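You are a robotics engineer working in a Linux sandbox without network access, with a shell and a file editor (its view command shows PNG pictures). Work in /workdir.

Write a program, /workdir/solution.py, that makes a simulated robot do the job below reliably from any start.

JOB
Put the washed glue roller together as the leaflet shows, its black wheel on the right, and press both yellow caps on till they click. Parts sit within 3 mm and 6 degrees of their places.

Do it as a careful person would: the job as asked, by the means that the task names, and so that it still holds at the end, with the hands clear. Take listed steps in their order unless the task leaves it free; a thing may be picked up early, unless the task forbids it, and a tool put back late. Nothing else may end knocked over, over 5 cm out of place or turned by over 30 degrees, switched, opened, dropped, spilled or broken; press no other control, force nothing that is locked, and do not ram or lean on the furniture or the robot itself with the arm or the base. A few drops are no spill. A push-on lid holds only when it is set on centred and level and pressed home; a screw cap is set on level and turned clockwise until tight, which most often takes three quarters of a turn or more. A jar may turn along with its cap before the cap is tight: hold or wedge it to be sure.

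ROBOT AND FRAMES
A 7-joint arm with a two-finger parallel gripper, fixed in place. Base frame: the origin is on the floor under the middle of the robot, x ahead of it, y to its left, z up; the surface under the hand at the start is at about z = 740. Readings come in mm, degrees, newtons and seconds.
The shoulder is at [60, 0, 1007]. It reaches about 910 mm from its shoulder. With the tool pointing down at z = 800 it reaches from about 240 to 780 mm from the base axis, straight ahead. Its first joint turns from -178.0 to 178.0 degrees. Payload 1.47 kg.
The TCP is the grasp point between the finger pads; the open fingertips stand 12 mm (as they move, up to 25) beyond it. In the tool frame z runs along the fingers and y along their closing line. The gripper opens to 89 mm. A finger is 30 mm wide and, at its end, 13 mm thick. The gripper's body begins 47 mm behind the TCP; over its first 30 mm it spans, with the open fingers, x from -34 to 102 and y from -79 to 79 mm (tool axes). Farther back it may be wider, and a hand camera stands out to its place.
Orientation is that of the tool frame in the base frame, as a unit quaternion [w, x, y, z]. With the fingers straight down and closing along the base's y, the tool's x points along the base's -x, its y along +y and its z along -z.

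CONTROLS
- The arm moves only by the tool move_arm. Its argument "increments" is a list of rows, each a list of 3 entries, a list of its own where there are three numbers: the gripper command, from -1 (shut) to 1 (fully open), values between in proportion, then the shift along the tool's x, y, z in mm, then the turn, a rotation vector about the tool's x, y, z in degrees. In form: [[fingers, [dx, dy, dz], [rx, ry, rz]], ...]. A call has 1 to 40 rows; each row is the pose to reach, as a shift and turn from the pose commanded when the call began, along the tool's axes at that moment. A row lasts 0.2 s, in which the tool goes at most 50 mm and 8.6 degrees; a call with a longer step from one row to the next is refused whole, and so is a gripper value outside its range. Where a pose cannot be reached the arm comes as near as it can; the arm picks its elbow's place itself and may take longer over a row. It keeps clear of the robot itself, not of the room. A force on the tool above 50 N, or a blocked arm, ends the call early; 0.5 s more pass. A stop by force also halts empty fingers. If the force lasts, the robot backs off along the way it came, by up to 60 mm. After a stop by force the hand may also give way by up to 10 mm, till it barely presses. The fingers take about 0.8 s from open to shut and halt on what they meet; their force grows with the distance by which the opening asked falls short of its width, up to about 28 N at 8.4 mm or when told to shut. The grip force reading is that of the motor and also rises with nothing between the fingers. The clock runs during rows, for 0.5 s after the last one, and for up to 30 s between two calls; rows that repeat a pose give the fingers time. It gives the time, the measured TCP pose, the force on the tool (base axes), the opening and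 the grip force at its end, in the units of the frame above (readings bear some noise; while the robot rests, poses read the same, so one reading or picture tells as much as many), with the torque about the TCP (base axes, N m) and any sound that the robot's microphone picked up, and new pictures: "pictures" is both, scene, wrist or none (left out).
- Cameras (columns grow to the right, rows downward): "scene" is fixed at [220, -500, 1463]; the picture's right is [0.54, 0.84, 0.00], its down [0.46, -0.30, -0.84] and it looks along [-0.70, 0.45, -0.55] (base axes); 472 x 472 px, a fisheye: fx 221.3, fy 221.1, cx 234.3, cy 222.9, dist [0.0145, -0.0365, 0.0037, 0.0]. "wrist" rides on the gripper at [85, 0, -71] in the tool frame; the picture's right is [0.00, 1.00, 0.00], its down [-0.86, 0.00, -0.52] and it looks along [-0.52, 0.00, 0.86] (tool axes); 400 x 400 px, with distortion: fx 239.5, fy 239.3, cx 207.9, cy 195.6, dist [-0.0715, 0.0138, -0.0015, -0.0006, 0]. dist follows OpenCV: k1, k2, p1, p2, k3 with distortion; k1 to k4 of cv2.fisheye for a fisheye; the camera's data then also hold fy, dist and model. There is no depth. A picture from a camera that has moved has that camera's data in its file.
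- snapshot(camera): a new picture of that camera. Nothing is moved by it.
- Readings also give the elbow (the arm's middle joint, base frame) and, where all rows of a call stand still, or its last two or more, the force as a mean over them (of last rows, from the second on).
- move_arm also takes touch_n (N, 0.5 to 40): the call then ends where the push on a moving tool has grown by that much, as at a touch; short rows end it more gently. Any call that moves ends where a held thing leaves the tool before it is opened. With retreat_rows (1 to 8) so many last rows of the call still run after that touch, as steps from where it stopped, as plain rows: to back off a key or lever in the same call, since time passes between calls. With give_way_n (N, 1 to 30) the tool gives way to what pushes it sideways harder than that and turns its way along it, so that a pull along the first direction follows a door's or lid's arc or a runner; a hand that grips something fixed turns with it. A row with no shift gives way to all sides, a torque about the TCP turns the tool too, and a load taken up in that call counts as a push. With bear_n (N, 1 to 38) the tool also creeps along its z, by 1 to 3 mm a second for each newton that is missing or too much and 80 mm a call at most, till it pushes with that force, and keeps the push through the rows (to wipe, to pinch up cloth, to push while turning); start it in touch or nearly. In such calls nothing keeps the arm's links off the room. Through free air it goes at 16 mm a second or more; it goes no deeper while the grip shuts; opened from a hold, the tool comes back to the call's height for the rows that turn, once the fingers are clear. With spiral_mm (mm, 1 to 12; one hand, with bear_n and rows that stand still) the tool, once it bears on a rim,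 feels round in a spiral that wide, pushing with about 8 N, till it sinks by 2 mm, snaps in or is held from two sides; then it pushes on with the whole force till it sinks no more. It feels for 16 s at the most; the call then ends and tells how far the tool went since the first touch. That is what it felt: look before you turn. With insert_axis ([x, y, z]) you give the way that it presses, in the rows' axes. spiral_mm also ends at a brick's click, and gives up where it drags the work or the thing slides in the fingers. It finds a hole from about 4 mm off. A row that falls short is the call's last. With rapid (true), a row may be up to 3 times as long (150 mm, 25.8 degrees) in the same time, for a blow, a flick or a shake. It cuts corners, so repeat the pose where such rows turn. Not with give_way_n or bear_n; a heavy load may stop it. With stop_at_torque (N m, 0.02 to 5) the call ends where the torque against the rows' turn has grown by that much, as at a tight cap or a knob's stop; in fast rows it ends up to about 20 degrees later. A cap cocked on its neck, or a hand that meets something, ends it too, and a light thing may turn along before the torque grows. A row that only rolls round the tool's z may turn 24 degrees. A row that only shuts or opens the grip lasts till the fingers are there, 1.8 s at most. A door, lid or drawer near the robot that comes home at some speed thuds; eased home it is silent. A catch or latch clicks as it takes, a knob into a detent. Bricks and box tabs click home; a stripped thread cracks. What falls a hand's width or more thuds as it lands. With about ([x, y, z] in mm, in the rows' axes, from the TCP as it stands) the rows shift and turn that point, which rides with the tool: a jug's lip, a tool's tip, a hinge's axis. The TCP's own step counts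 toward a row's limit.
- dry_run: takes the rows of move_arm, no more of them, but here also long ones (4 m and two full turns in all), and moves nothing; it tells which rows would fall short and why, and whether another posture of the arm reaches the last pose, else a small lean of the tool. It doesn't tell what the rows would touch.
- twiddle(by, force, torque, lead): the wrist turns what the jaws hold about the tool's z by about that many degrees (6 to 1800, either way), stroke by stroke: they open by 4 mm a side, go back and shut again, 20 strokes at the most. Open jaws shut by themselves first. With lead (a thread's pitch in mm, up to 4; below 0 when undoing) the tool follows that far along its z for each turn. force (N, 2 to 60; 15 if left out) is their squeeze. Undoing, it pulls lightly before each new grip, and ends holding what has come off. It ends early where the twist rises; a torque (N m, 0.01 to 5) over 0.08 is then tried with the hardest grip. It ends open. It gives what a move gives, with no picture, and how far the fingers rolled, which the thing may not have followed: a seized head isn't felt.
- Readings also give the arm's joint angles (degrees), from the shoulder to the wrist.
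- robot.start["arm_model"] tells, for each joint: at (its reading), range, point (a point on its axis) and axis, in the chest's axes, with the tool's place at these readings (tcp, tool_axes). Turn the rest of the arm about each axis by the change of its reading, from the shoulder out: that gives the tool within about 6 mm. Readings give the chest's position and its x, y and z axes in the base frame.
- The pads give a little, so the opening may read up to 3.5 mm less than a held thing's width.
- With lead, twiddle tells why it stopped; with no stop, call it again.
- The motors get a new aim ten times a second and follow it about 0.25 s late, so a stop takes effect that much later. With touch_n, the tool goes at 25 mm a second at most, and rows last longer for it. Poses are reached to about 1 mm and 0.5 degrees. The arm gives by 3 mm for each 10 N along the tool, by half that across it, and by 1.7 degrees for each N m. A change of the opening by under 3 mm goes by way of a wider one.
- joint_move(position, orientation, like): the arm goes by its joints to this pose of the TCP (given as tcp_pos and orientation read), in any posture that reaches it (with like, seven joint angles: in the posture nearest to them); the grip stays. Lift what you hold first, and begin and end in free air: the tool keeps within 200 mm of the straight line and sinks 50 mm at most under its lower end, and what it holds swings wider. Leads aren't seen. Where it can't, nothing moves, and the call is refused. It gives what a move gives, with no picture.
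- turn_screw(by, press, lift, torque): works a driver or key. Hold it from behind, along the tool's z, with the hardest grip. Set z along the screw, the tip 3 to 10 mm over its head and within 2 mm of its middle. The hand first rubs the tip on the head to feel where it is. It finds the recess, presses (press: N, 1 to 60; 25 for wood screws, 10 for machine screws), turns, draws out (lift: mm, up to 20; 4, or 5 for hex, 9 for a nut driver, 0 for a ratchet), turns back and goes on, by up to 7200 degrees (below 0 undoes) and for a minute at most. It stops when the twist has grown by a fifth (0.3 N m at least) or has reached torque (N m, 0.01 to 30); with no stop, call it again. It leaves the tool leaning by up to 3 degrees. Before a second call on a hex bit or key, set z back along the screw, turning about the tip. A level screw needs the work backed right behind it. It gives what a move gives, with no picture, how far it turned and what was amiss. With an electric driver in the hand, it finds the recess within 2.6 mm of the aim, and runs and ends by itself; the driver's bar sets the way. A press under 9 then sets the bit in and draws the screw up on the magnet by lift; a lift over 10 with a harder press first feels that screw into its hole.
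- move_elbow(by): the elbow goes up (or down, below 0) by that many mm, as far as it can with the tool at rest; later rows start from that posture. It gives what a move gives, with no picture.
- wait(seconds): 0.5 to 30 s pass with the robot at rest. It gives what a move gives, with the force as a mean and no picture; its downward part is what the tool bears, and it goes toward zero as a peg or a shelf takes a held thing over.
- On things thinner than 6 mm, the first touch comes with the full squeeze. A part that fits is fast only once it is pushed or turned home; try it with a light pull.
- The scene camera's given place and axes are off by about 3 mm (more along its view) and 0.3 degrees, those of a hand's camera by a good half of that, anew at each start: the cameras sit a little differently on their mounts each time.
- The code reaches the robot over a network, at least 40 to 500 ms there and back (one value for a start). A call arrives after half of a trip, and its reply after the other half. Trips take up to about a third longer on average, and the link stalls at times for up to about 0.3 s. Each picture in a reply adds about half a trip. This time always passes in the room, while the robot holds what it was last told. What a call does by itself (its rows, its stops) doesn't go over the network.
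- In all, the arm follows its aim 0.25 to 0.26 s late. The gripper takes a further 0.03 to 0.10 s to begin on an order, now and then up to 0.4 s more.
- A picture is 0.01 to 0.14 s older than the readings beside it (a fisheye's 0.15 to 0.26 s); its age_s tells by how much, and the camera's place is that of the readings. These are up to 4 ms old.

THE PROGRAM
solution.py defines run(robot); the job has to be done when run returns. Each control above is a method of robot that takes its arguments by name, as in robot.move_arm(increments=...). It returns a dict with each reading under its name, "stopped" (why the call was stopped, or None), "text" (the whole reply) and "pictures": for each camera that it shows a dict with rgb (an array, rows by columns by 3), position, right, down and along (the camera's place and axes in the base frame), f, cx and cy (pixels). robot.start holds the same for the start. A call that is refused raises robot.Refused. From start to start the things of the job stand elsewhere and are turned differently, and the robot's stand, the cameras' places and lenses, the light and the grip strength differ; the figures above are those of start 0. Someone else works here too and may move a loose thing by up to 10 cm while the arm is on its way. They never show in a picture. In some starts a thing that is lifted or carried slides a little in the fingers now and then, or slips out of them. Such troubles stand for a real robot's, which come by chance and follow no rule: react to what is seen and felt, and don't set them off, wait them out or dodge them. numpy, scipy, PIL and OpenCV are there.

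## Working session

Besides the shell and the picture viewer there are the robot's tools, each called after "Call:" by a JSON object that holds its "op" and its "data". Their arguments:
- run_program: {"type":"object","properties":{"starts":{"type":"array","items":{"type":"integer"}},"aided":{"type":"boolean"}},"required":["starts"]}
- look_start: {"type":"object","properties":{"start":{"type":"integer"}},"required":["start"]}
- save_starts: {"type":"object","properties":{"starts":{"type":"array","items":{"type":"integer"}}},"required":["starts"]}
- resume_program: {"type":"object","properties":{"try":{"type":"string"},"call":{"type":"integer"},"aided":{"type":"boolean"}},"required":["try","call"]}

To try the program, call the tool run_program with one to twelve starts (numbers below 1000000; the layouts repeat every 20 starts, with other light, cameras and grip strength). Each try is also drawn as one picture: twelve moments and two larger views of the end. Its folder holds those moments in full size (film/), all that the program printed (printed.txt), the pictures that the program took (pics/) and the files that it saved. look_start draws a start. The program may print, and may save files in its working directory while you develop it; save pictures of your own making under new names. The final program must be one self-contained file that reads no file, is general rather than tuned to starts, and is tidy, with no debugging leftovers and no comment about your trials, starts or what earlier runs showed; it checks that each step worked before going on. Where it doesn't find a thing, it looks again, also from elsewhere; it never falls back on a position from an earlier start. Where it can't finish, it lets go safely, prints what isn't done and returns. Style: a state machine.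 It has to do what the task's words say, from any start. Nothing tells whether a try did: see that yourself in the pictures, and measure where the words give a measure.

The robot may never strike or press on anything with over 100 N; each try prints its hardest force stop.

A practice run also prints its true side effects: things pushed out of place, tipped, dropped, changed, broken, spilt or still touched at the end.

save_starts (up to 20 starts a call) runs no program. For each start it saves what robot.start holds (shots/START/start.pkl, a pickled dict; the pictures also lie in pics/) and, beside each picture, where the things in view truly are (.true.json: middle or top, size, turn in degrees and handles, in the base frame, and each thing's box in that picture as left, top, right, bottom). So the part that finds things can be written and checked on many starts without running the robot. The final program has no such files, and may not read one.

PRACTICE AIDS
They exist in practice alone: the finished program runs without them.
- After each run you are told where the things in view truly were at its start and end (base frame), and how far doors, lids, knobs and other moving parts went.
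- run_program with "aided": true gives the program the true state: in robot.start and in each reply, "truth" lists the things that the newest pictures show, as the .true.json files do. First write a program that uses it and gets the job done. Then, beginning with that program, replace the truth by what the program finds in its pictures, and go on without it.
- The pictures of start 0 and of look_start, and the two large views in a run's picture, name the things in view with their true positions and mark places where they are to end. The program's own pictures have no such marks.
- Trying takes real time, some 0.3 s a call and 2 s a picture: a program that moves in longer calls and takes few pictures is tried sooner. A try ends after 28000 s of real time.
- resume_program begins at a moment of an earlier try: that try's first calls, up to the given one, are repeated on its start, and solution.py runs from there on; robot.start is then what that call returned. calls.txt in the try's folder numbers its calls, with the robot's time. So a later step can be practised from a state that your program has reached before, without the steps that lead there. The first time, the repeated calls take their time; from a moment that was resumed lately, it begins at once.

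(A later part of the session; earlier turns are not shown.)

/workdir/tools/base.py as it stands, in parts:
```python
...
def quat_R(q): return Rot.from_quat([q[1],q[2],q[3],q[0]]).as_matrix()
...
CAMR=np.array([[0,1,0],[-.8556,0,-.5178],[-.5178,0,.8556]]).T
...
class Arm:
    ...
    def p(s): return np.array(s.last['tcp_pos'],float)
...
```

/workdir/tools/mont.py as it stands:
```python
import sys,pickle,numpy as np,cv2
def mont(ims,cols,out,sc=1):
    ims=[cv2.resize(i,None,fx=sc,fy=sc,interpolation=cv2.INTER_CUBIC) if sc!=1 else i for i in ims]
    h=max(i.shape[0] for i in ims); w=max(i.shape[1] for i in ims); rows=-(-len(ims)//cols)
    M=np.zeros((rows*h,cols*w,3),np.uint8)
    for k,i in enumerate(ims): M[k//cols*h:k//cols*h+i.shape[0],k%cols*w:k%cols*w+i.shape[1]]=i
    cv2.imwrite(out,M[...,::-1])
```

```bash
cd /workdir; head -14 runs/004_start5/printed.txt | sed 's/array//g'| cut -c1-220; python3 -c "
import sys;sys.path.insert(0,'tools')
from mont import *
L=pickle.load(open('runs/004_start5/log.pkl','rb'))
print([(i,l['tag']) for i,l in enumerate(L)])
ims=[l['pic']['rgb'] for l in L]
mont([i[60:340,50:370] for i in ims[:12]],4,'out/a.png',1.5)
mont([i[100:300,110:310] for i in ims[13:22]],3,'out/b.png',2.6)
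"
```

```text
frame 128 62 [377. -10. 907.] (([-5. ,  0. , -0.2]), ([ 0.13,  0.33, -0.2 ])) (([-4.9, -0.1, -0.1]), ([ 0.13,  0.33, -0.2 ])) [-2.3, -24.8, -1.1, 150.8, 2.4, 56.5, -132.5]
frame 83 62 [391.  -6. 907.] (([-1.9, -0.8,  0.7]), ([-0.25,  0.2 ,  0.2 ])) (([-1.9, -0.8,  0.7]), ([-0.25,  0.2 ,  0.2 ])) [-8.7, -23.2, 5.7, 149.8, 6.4, 53.4, -90.5]
frame 38 62 [405. -14. 907.] (([0.1, 0.3, 0.9]), ([ 0.17,  0.21, -0.04])) (([0.1, 0.3, 1. ]), ([ 0.17,  0.21, -0.04])) [-18.2, -22.3, 14.5, 149.0, 9.9, 50.9, -48.7]
frame -7 62 [409. -28. 907.] (([-1. ,  0. ,  0.3]), ([-0.02,  0.2 ,  0.  ])) (([-1. ,  0. ,  0.2]), ([-0.03,  0.2 ,  0.12])) [-26.5, -22.7, 21.4, 148.9, 10.6, 49.9, -6.0]
frame -52 62 [401. -42. 907.] (([-1.9, -0.1,  1.5]), ([ 0.07, -0.16,  0.16])) (([-1.9, -0.1,  1.5]), ([ 0.06, -0.16,  0.26])) [-36.5, -25.7, 29.9, 149.5, 13.3, 51.4, 35.0]
frame -97 62 [387. -46. 907.] (([-1.3, -0.4,  0.8]), ([ 0.09, -0.04, -0.06])) (([-1.3, -0.4,  0.8]), ([ 0.09, -0.04, -0.06])) [-44.7, -29.1, 37.0, 149.4, 17.0, 55.5, 76.0]
frame -142 62 [373. -38. 907.] (([-0.3, -1.4,  1.5]), ([-0.16, -0.21,  0.18])) (([-0.3, -1.4,  1.4]), ([-0.06, -0.17,  0.07])) [-53.1, -34.8, 44.7, 149.5, 24.3, 60.9, 114.8]
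frame -165 62 [370. -31. 907.] (([-1.1, -0.3,  1.7]), ([-0.15, -0.08,  0.07])) (([-1.2, -0.4,  1.6]), ([-0.15, -0.08,  0.07])) [-57.4, -38.3, 48.8, 149.0, 29.2, 64.6, 134.6]
frametop -142 88 [414.  -6. 909.] (([0.5, 1.3, 0.5]), ([ 0.11,  0.02, -0.03])) (([0.5, 1.2, 0.4]), ([ 0.11,  0.02, -0.03])) [-90.3, -18.2, 93.8, 124.3, 0.8, 78.1, 141.5]
frametop -97 88 [393.   6. 909.] (([-1. ,  0.2,  0.4]), ([-0.04, -0.14,  0.  ])) (([-0.9,  0.2,  0.3]), ([ 0.04, -0.07, -0.02])) [-46.3, -29.4, 60.6, 144.1, -3.1, 59.9, 107.7]
frametop -7 88 [357. -22. 909.] (([0.1, 0.1, 0.7]), ([ 0.18,  0.04, -0.06])) (([0.1, 0.1, 0.8]), ([ 0.18,  0.04, -0.06])) [-4.0, -57.4, 0.5, 180.4, -2.3, 27.8, 5.1]
frametop 83 88 [385. -58. 909.] (([-1. ,  0.4, -0.1]), ([ 0.03, -0.05,  0.12])) (([-1. ,  0.5, -0.1]), ([ 0.03, -0.05,  0.12])) [37.5, -34.4, -61.5, 146.5, -1.4, 57.5, -99.8]
frametop 128 88 [409. -51. 909.] (([0.1, 0.1, 0.5]), ([ 0.31, -0.09,  0.07])) (([0.1, 0.1, 0.5]), ([ 0.37, -0.09, -0.2 ])) [76.1, -24.7, -88.6, 126.1, -4.6, 76.7, -133.6]
cheek1 128 55 [ 412. -111.  878.] (([-1.6, -0.1,  1.1]), ([ 0.06, -0.04, -0.26])) (([-1.5, -0.2,  1.2]), ([ 0.06, -0.04, -0.26])) [42.9, -26.7, -58.7, 146.5, -33.3, 50.1, -119.1]
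[(0, 'frame 128 62'), (1, 'frame 83 62'), (2, 'frame 38 62'), (3, 'frame -7 62'), (4, 'frame -52 62'), (5, 'frame -97 62'), (6, 'frame -142 62'), (7, 'frame -165 62'), (8, 'frametop -142 88'), (9, 'frametop -97 88'), (10, 'frametop -7 88'), (11, 'frametop 83 88'), (12, 'frametop 128 88'), (13, 'cheek1 128 55'), (14, 'cheek1 83 50'), (15, 'cheek1 83 85'), (16, 'cheek1 38 55'), (17, 'cheek1 -7 60'), (18, 'cheek1 -52 55'), (19, 'cheek1 -97 50'), (20, 'cheek1 -97 85'), (21, 'cheek1 -142 55'), (22, 'cheek-1 128 55'), (23, 'cheek-1 83 50'), (24, 'cheek-1 83 85'), (25, 'cheek-1 38 55'), (26, 'cheek-1 -7 60'), (27, 'cheek-1 -52 55'), (28, 'cheek-1 -97 50'), (29, 'cheek-1 -97 85'), (30, 'cheek-1 -142 55'), (31, 'cap 140 55'), (32, 'cap 90 85'), (33, 'cap 20 55'), (34, 'cap -50 60'), (35, 'shelf 140 55'), (36, 'shelf 90 85'), (37, 'shelf 20 55'), (38, 'shelf -50 60'), (39, 'trough 140 55'), (40, 'trough 90 85'), (41, 'trough 20 55'), (42, 'trough -50 60'), (43, 'wiper 0 50'), (44, 'wiper 0 88'), (45, 'wiper -45 55'), (46, 'wiper -90 55'), (47, 'wiper -140 50'), (48, 'wiper -180 45'), (49, 'rubber 0 50'), (50, 'rubber 0 88'), (51, 'rubber -45 55'), (52, 'rubber -90 55'), (53, 'rubber -140 50'), (54, 'rubber -180 45'), (55, 'brass 0 50'), (56, 'brass 0 88'), (57, 'brass -45 55'), (58, 'brass -90 55'), (59, 'brass -140 50'), (60, 'brass -180 45')]
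```

View /workdir/out/a.png

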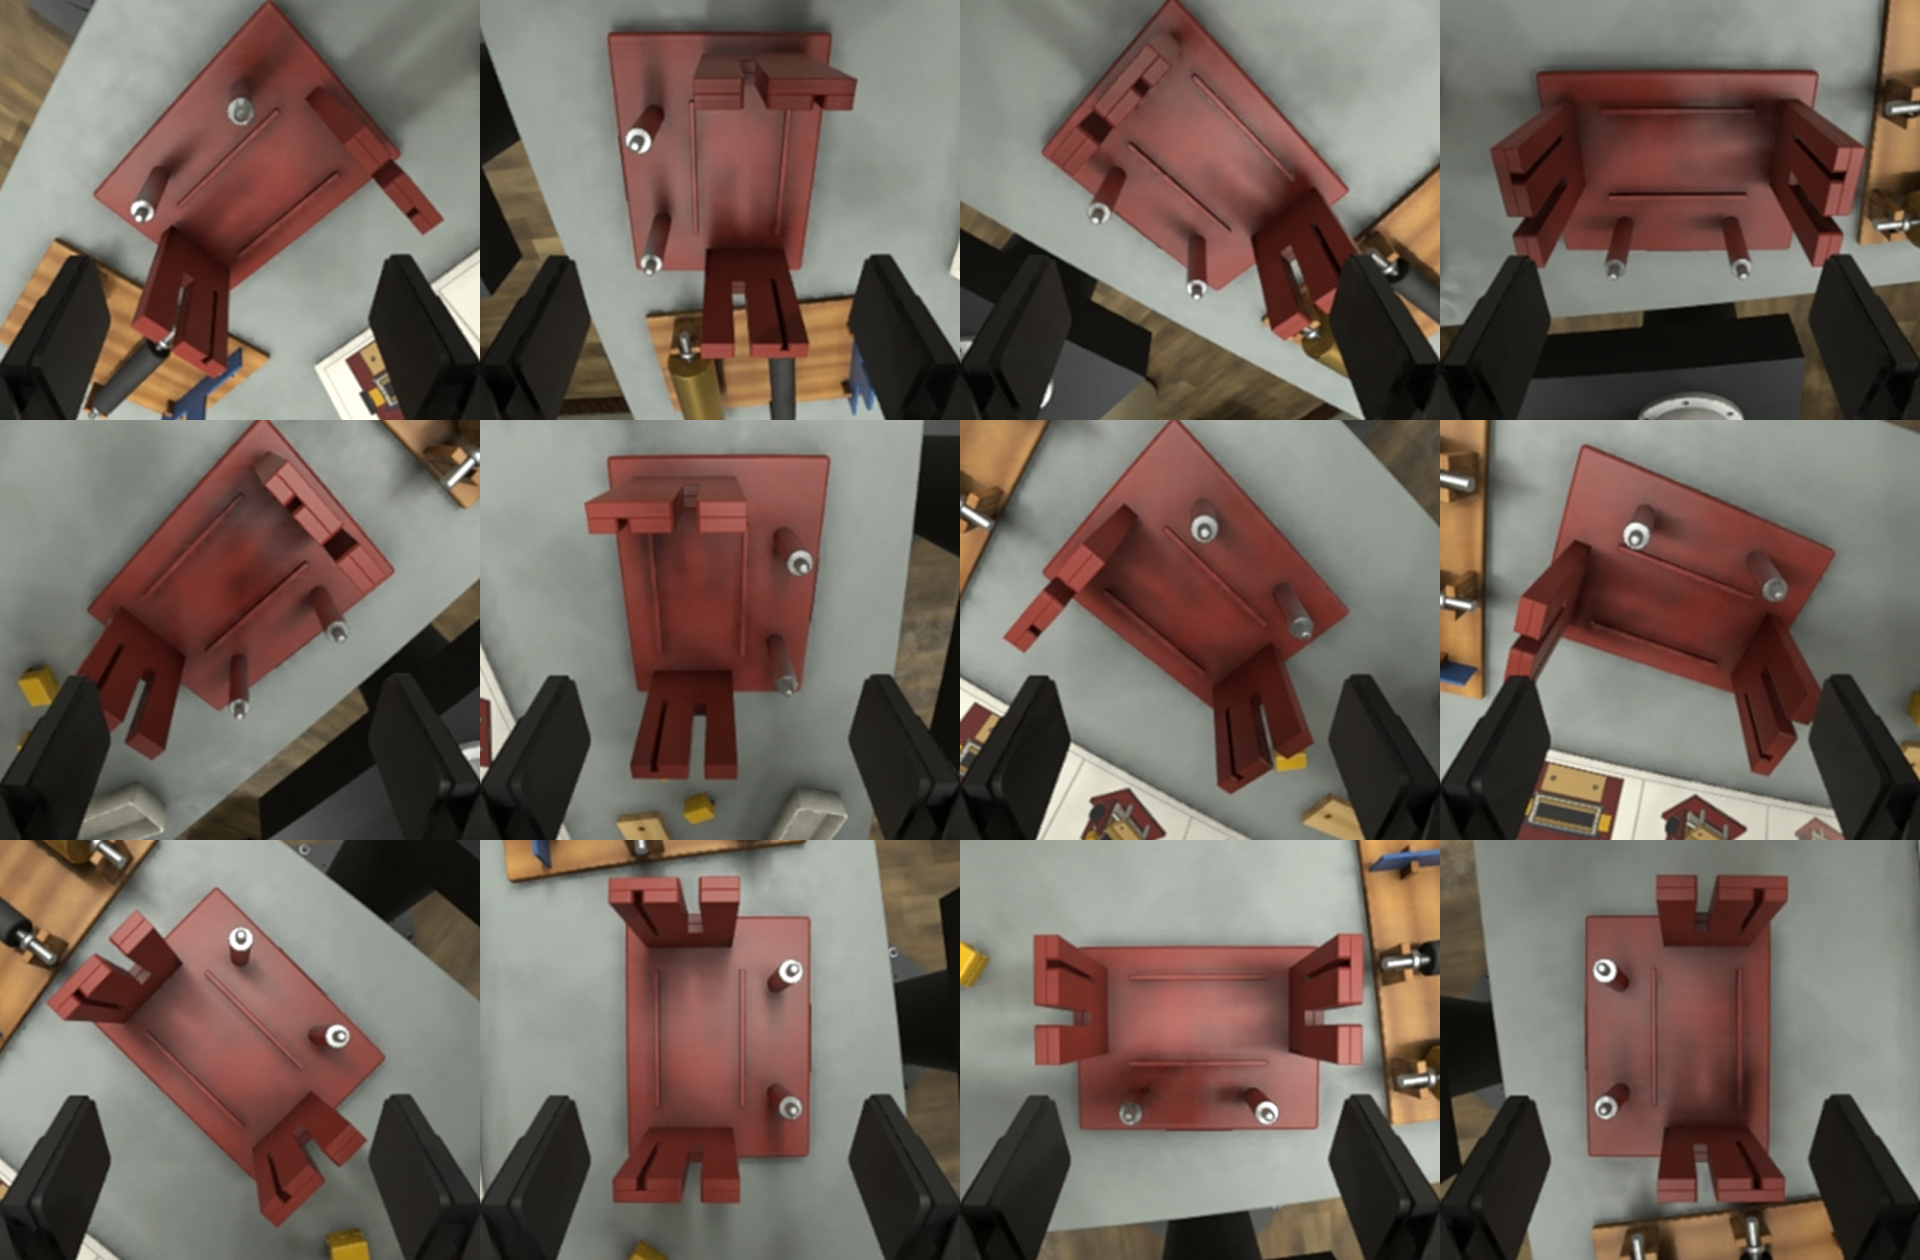

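View /workdir/out/b.png

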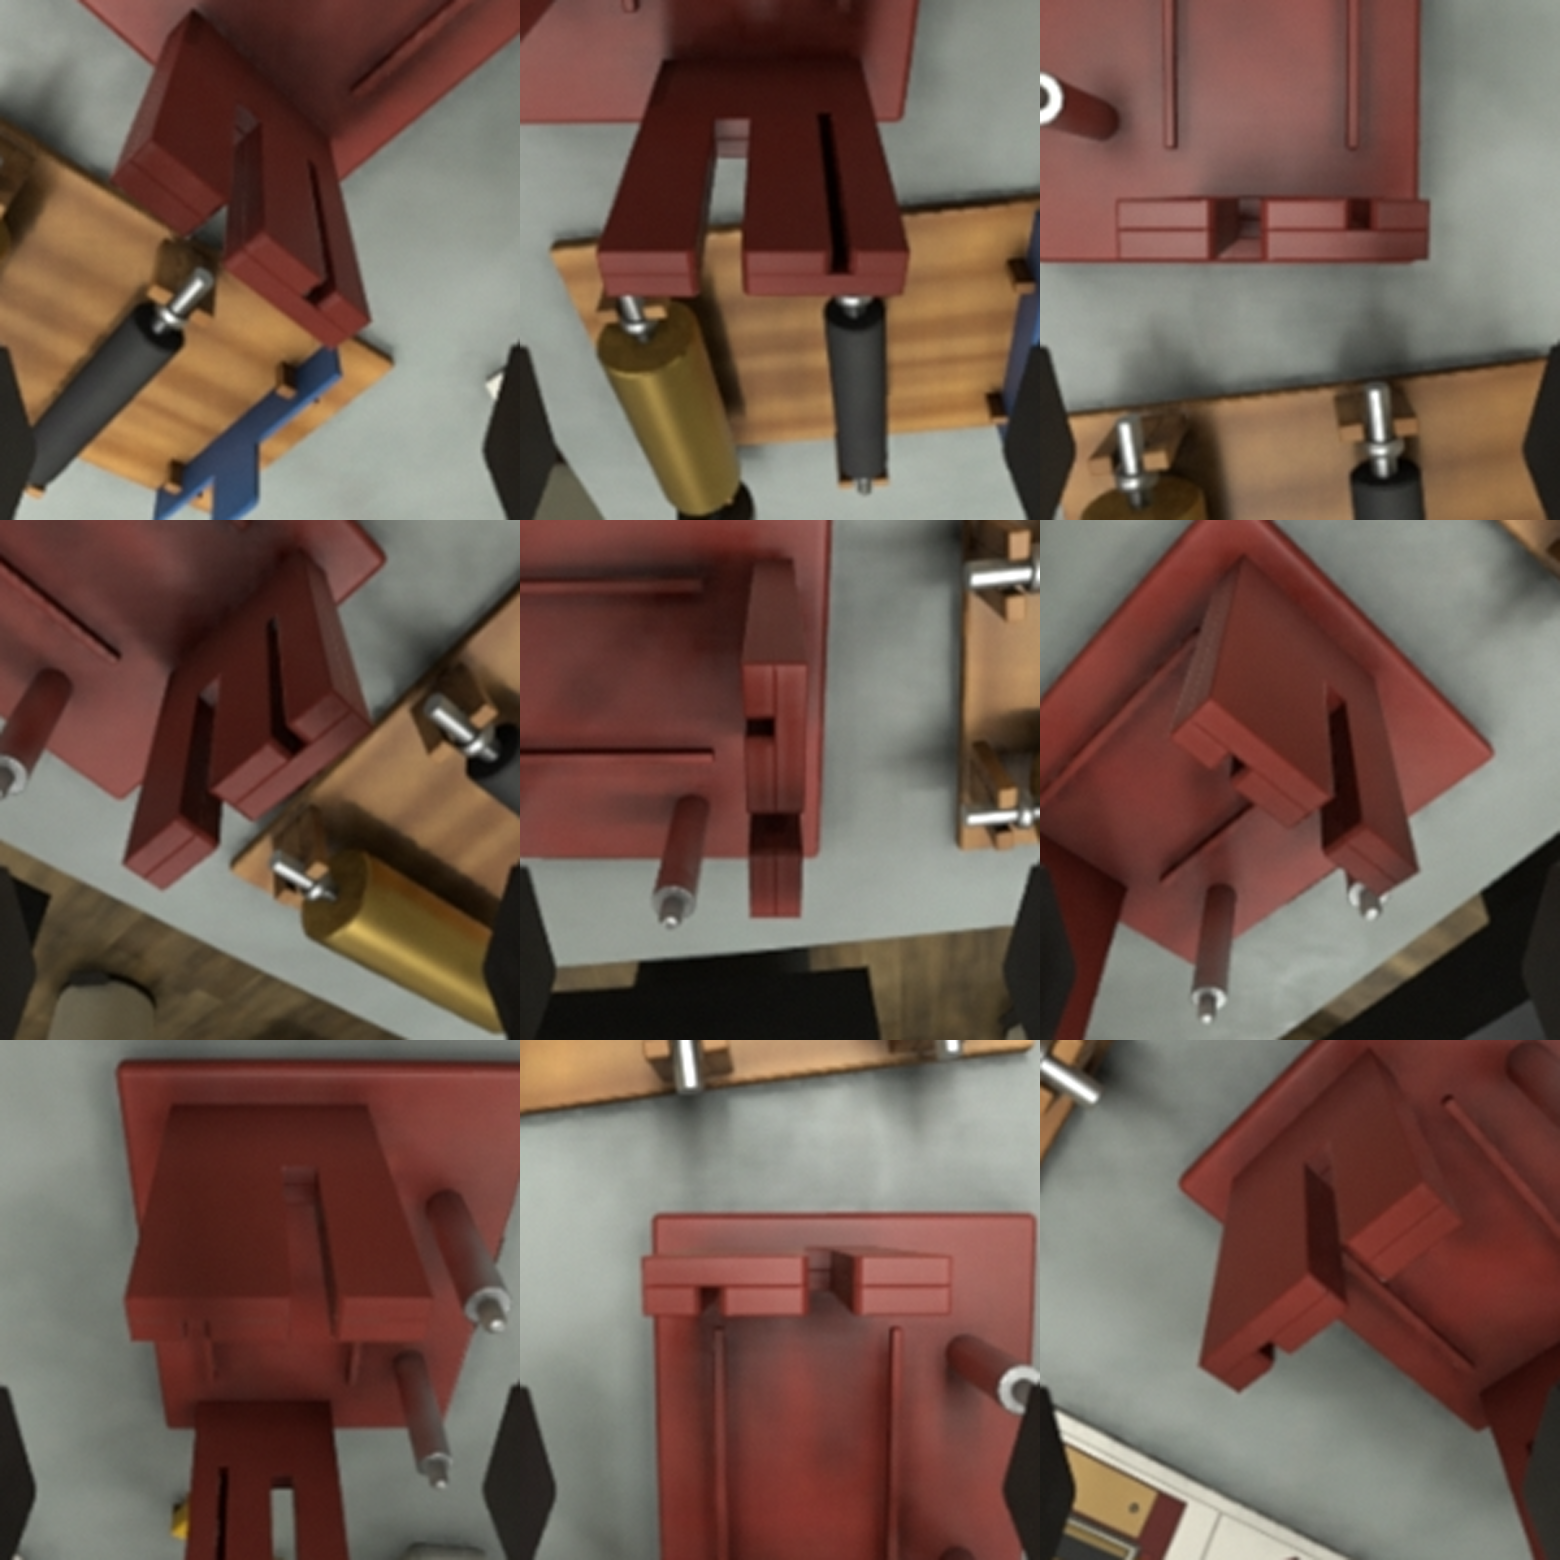

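```bash
cd /workdir; python3 -c "
import sys;sys.path.insert(0,'tools')
from mont import *
L=pickle.load(open('runs/004_start5/log.pkl','rb'))
ims=[l['pic']['rgb'] for l in L]
a=[cv2.resize(i[145:245,158:258],None,fx=4,fy=4,interpolation=cv2.INTER_CUBIC) for i in ims[31:35]]
mont(a+ims[35:43],4,'out/a.png',1)
mont([i[50:330,50:370] for i in [ims[k] for k in (43,44,45,46,47,48,49,50,52,55,56,58)]],4,'out/b.png',1.5)
"
```

```text
(no output)
```

View /workdir/out/a.png

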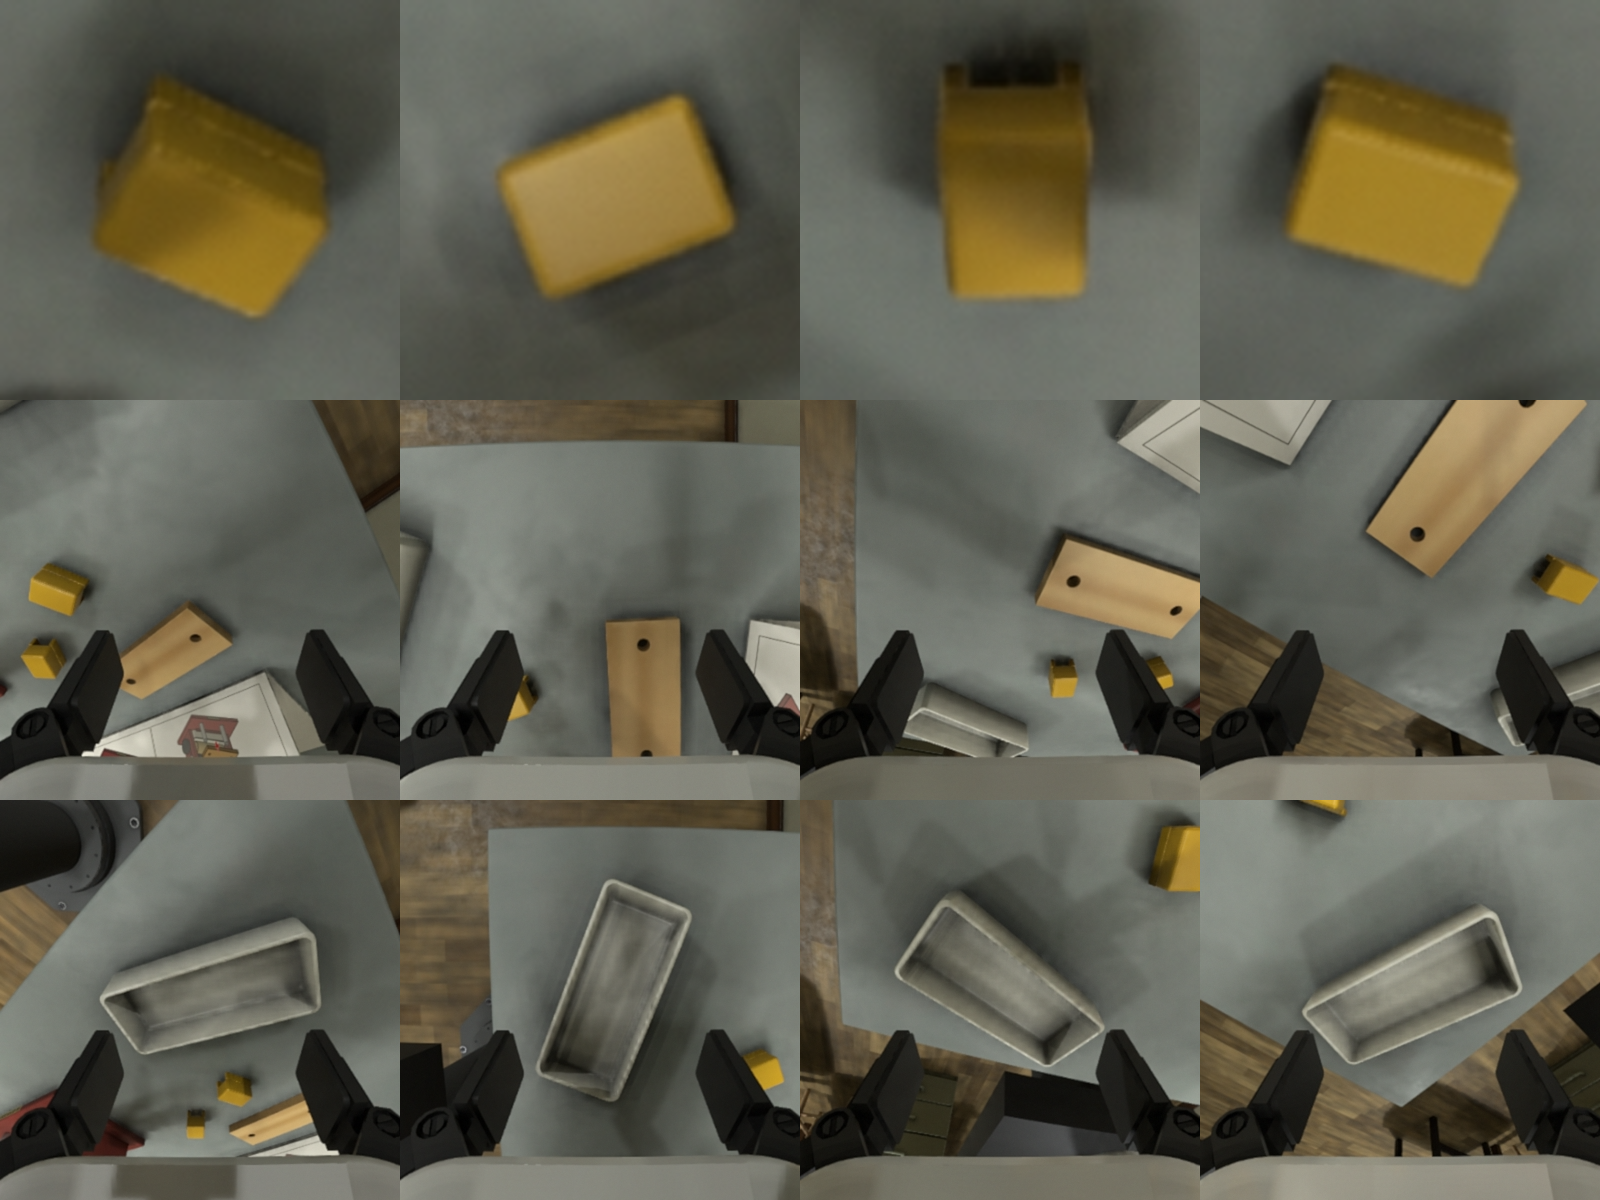

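View /workdir/out/b.png

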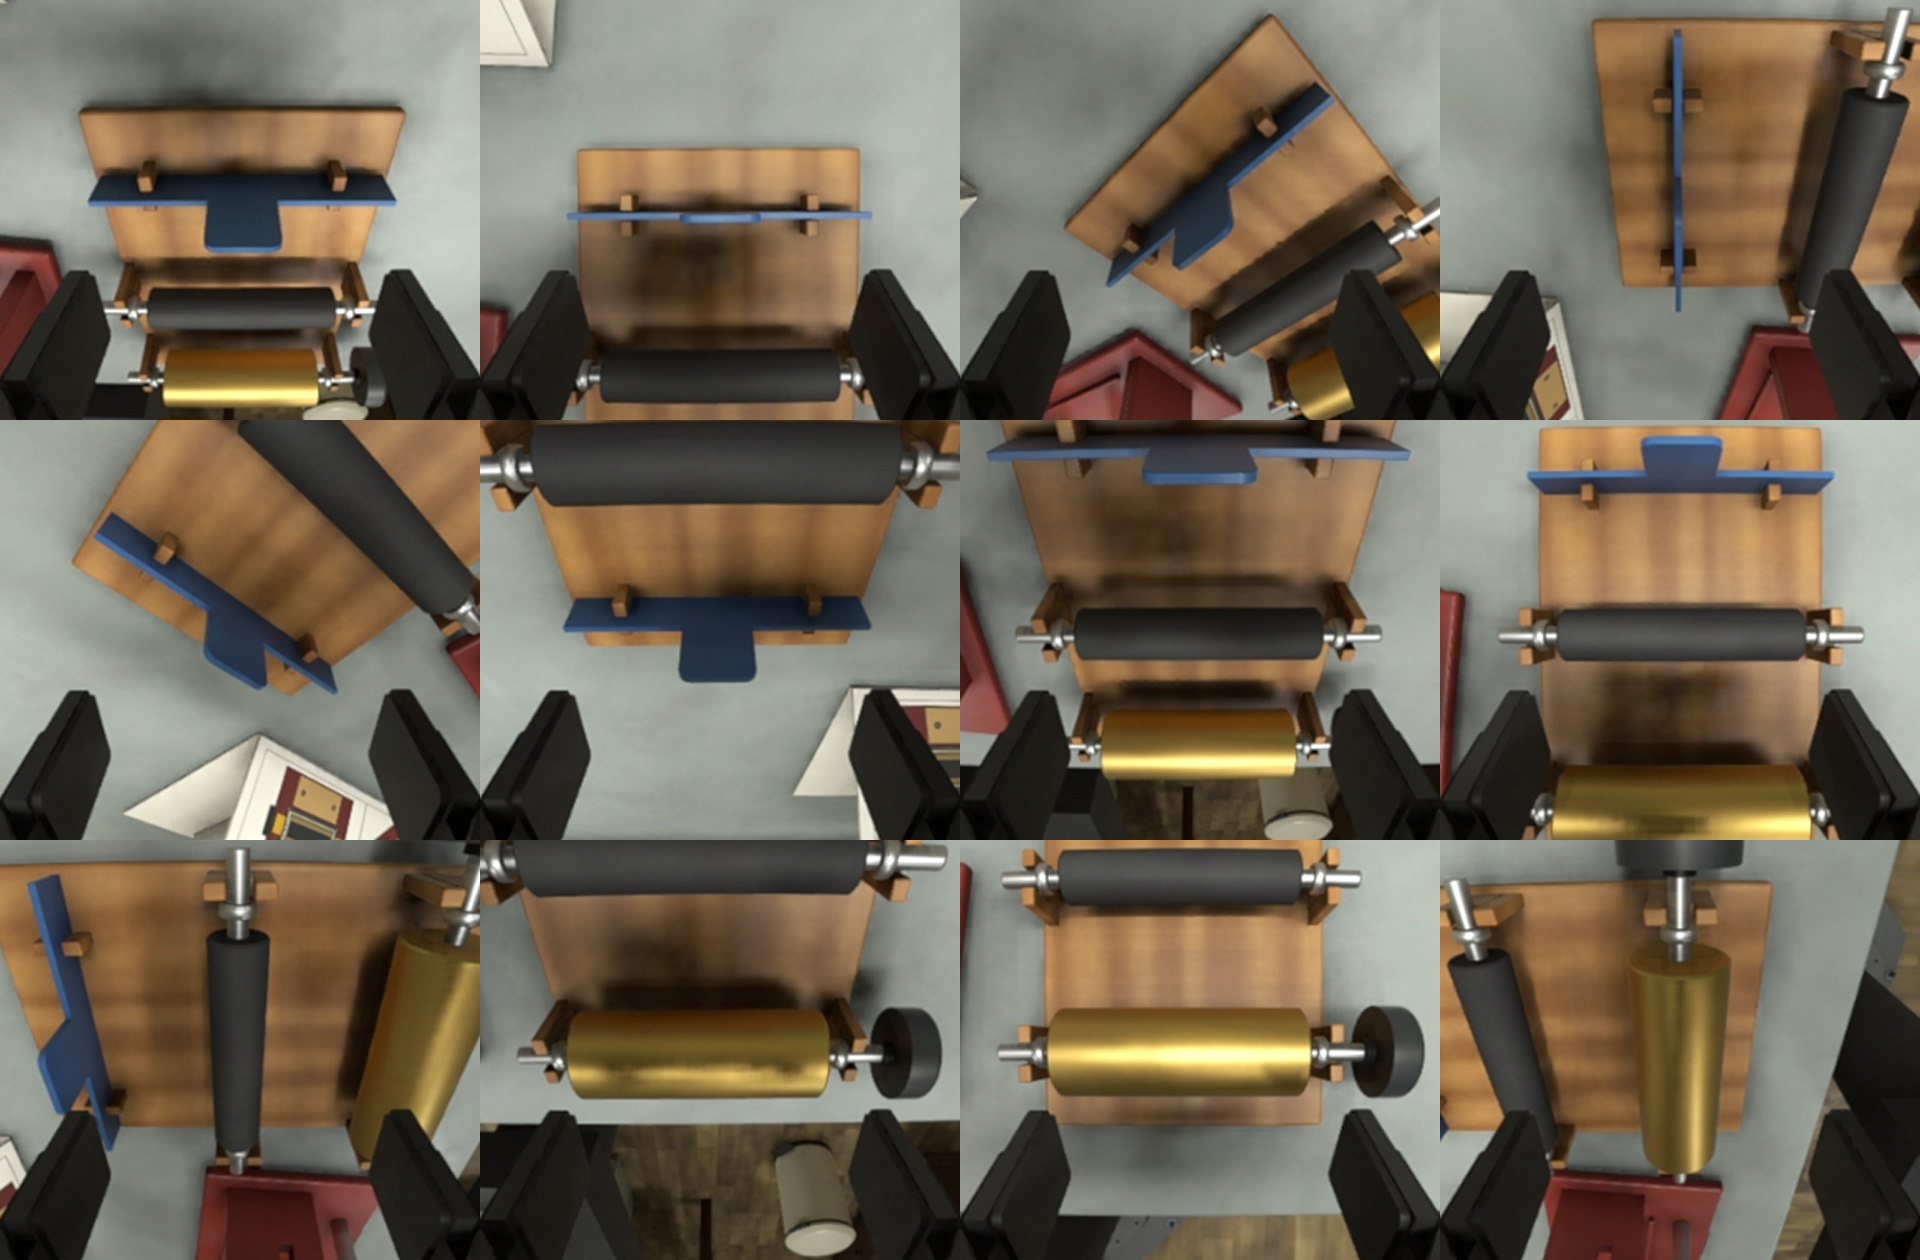

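```bash
cd /workdir; python3 -c "
import sys;sys.path.insert(0,'tools')
from base import *
np.set_printoptions(precision=3,suppress=True,linewidth=170)
def rel(pic,rd):
    R=quat_R(rd['orientation']); C=np.c_[pic['right'],pic['down'],pic['along']]
    return np.r_[R.T@(pic['position']-rd['tcp_pos']), Rot.from_matrix(R.T@C@CAMR.T).as_rotvec(degrees=True)]
L=pickle.load(open('runs/004_start5/log.pkl','rb'))
a=np.array([rel(l['pic'],l['read']) for l in L]); print(a[:8]); print(a.mean(0),a.std(0))
for s in range(20):
    st=pickle.load(open(f'shots/{s}/start.pkl','rb')); p=st['pictures']['wrist']; print(s,rel(p,st),p['f'],p['cx'],p['cy'])
"
```

```text
[[ 84.608   1.043 -71.092   0.014  -0.05    0.079]
 [ 86.145   1.315 -70.321   0.      0.048  -0.094]
 [ 86.511  -0.624 -70.593  -0.102   0.001   0.117]
 [ 86.504   0.565 -71.588  -0.04    0.044   0.059]
 [ 86.56   -0.138 -70.23   -0.062   0.047   0.206]
 [ 84.355  -0.511 -72.167   0.051   0.038   0.003]
 [ 85.815  -0.319 -70.487   0.061   0.095  -0.066]
 [ 85.476   0.184 -70.22   -0.071  -0.02    0.077]]
[ 85.457   0.207 -70.786  -0.009   0.03    0.004] [0.776 0.933 0.821 0.089 0.076 0.077]
0 [ 84.2    -0.4   -72.1    -0.042  -0.     -0.006] 239.5 207.9 195.6
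1 [ 84.8    -0.03  -70.5    -0.015   0.051   0.145] 239.5 207.9 195.6
2 [ 85.6    -0.1   -70.2     0.035   0.01    0.075] 239.5 207.9 195.6
3 [ 84.299  -0.469 -70.7    -0.025  -0.044  -0.065] 239.5 207.9 195.6
4 [ 85.1    -0.2   -67.8    -0.005   0.089  -0.053] 239.5 207.9 195.6
5 [ 85.8    -1.    -70.9     0.007   0.072   0.03 ] 239.5 207.9 195.6
6 [ 84.4     0.6   -71.2    -0.065  -0.029  -0.031] 239.5 207.9 195.6
7 [ 85.     -0.3   -70.3    -0.019  -0.021   0.003] 239.5 207.9 195.6
8 [ 85.1    -0.27  -69.4     0.021  -0.09   -0.134] 239.5 207.9 195.6
9 [ 86.      0.    -70.5     0.092   0.018  -0.064] 239.5 207.9 195.6
10 [ 85.     -1.    -71.1     0.01    0.102   0.086] 239.5 207.9 195.6
11 [ 84.      1.1   -70.9     0.051   0.051   0.005] 239.5 207.9 195.6
12 [ 85.602   0.729 -70.9    -0.024   0.172  -0.15 ] 239.5 207.9 195.6
13 [ 85.3    -1.4   -70.7    -0.039   0.064   0.029] 239.5 207.9 195.6
14 [ 86.1     1.6   -71.3    -0.001   0.048   0.005] 239.5 207.9 195.6
15 [ 85.758   0.8   -70.972   0.054   0.107  -0.059] 239.5 207.9 195.6
16 [ 85.9    -1.241 -70.398  -0.116   0.018   0.005] 239.5 207.9 195.6
17 [ 84.5    -0.7   -71.9    -0.058  -0.024  -0.05 ] 239.5 207.9 195.6
18 [ 84.8    -0.3   -72.1    -0.006  -0.024   0.023] 239.5 207.9 195.6
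19 [ 86.      2.    -70.3     0.056   0.038   0.052] 239.5 207.9 195.6
```

View /workdir/runs/004_start5/film.png

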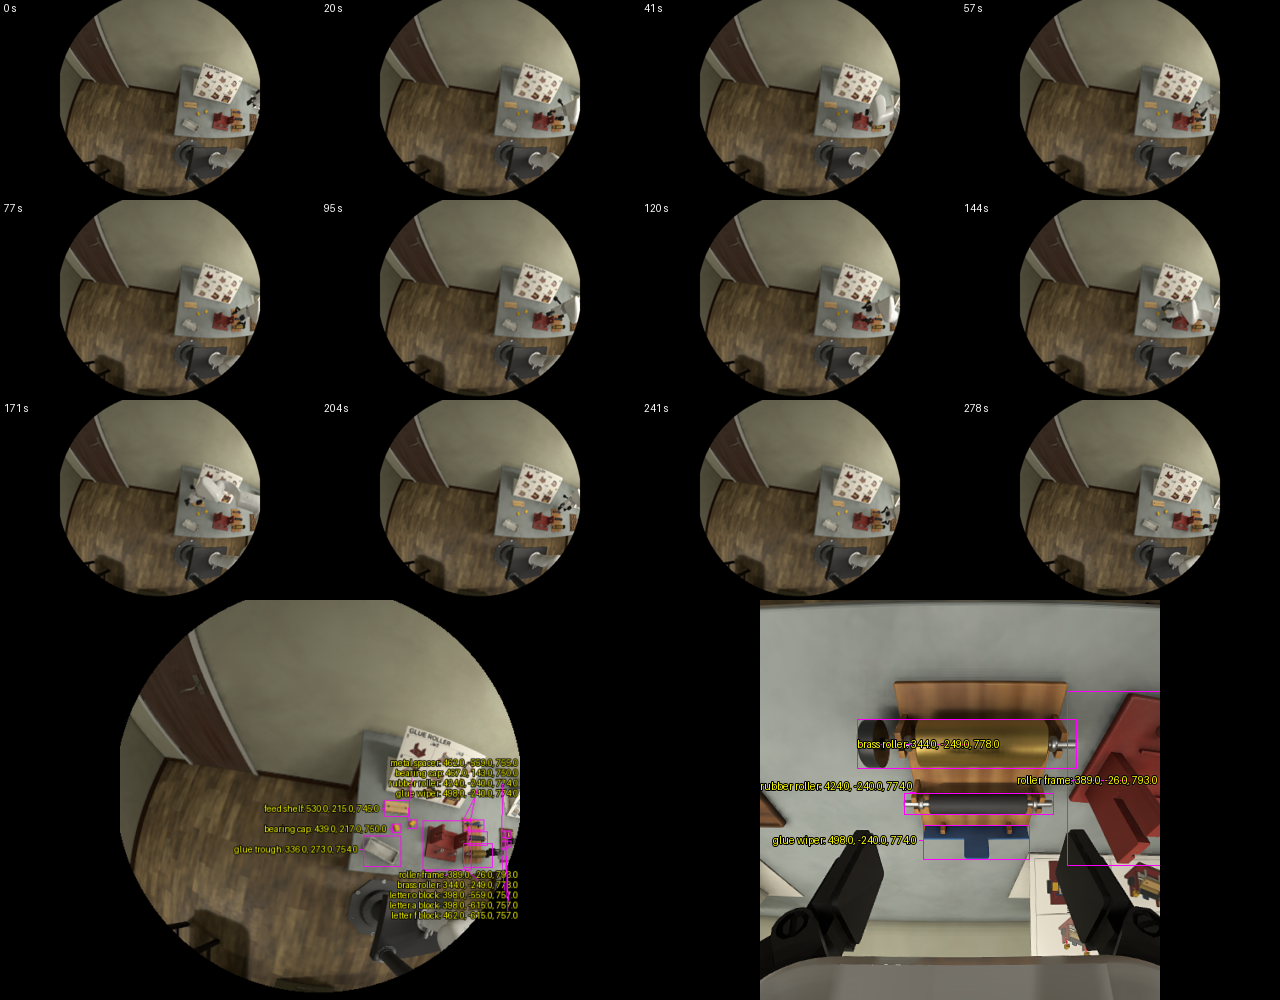

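```bash
cd /workdir; cat > tools/vis0.py <<'E'
import numpy as np, cv2, pickle
from scipy.spatial.transform import Rotation as Rot
np.set_printoptions(precision=2,suppress=True,linewidth=170)
def Rz(a): return Rot.from_euler('z',a,degrees=True).as_matrix()
def rot(v): return Rot.from_rotvec(v,degrees=True).as_matrix()
class V:
    def __init__(s,pic,m=np.zeros(6)):
        s.pic=pic; s.rgb=pic['rgb']; s.R0=Rot.from_matrix(np.c_[pic['right'],pic['down'],pic['along']]).as_matrix(); s.p0=np.array(pic['position'],float); s.set(m)
    def set(s,m): s.R=s.R0@rot(m[3:6]); s.p=s.p0+s.R0@m[:3]
    def proj(s,X):
        c=(X-s.p)@s.R; x=c[...,0]/c[...,2]; y=c[...,1]/c[...,2]; k1,k2,p1,p2,k3=s.pic['dist']; r=x*x+y*y; g=1+r*(k1+r*(k2+r*k3))
        return np.stack([s.pic['f']*(x*g+2*p1*x*y+p2*(r+2*x*x))+s.pic['cx'],s.pic['fy']*(y*g+p1*(r+2*y*y)+2*p2*x*y)+s.pic['cy']],-1)
def ortho(v,o,ex,ey,xr,yr,sc=6,grid=10):
    xs=np.arange(xr[0],xr[1],1/sc); ys=np.arange(yr[1],yr[0],-1/sc)
    X=np.array(o)+xs[None,:,None]*np.array(ex)+ys[:,None,None]*np.array(ey)
    uv=v.proj(X).astype(np.float32); im=cv2.remap(v.rgb,uv[...,0],uv[...,1],cv2.INTER_CUBIC)
    im=(255*(im/255.)**0.7).astype(np.uint8)
    if grid:
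        for x in range(int(np.ceil(xr[0]/grid))*grid,int(xr[1]),grid):
            c=int(round((x-xr[0])*sc)); im[::3,c]=(0,255,255); cv2.putText(im,str(x),(c+1,10),0,0.35,(255,255,0))
        for y in range(int(np.floor(yr[1]/grid))*grid,int(yr[0]),-grid):
            c=int(round((yr[1]-y)*sc)); im[c,::3]=(0,255,255); cv2.putText(im,str(y),(0,c-1),0,0.35,(255,255,0))
    return im
E
python3 -c "
import sys;sys.path.insert(0,'tools')
from mont import *;from vis0 import *
L=pickle.load(open('runs/004_start5/log.pkl','rb'));Vs=[V(l['pic']) for l in L]
Rf=Rz(-97);o=np.array([389,-26,740.]);ex,ey,ez=Rf.T
mont([ortho(Vs[10],o+ez*10,ex,ey,(-100,100),(-75,75),4.5),ortho(Vs[10],o+ez*106,ex,ey,(-100,100),(-75,75),4.5),ortho(Vs[14],o+ex*66,-ey,ez,(-75,60),(-5,115),5),ortho(Vs[3],o-ey*44,ex,ez,(-100,100),(-5,115),4.5)],2,'out/a.png')
"
```

```text
(no output)
```

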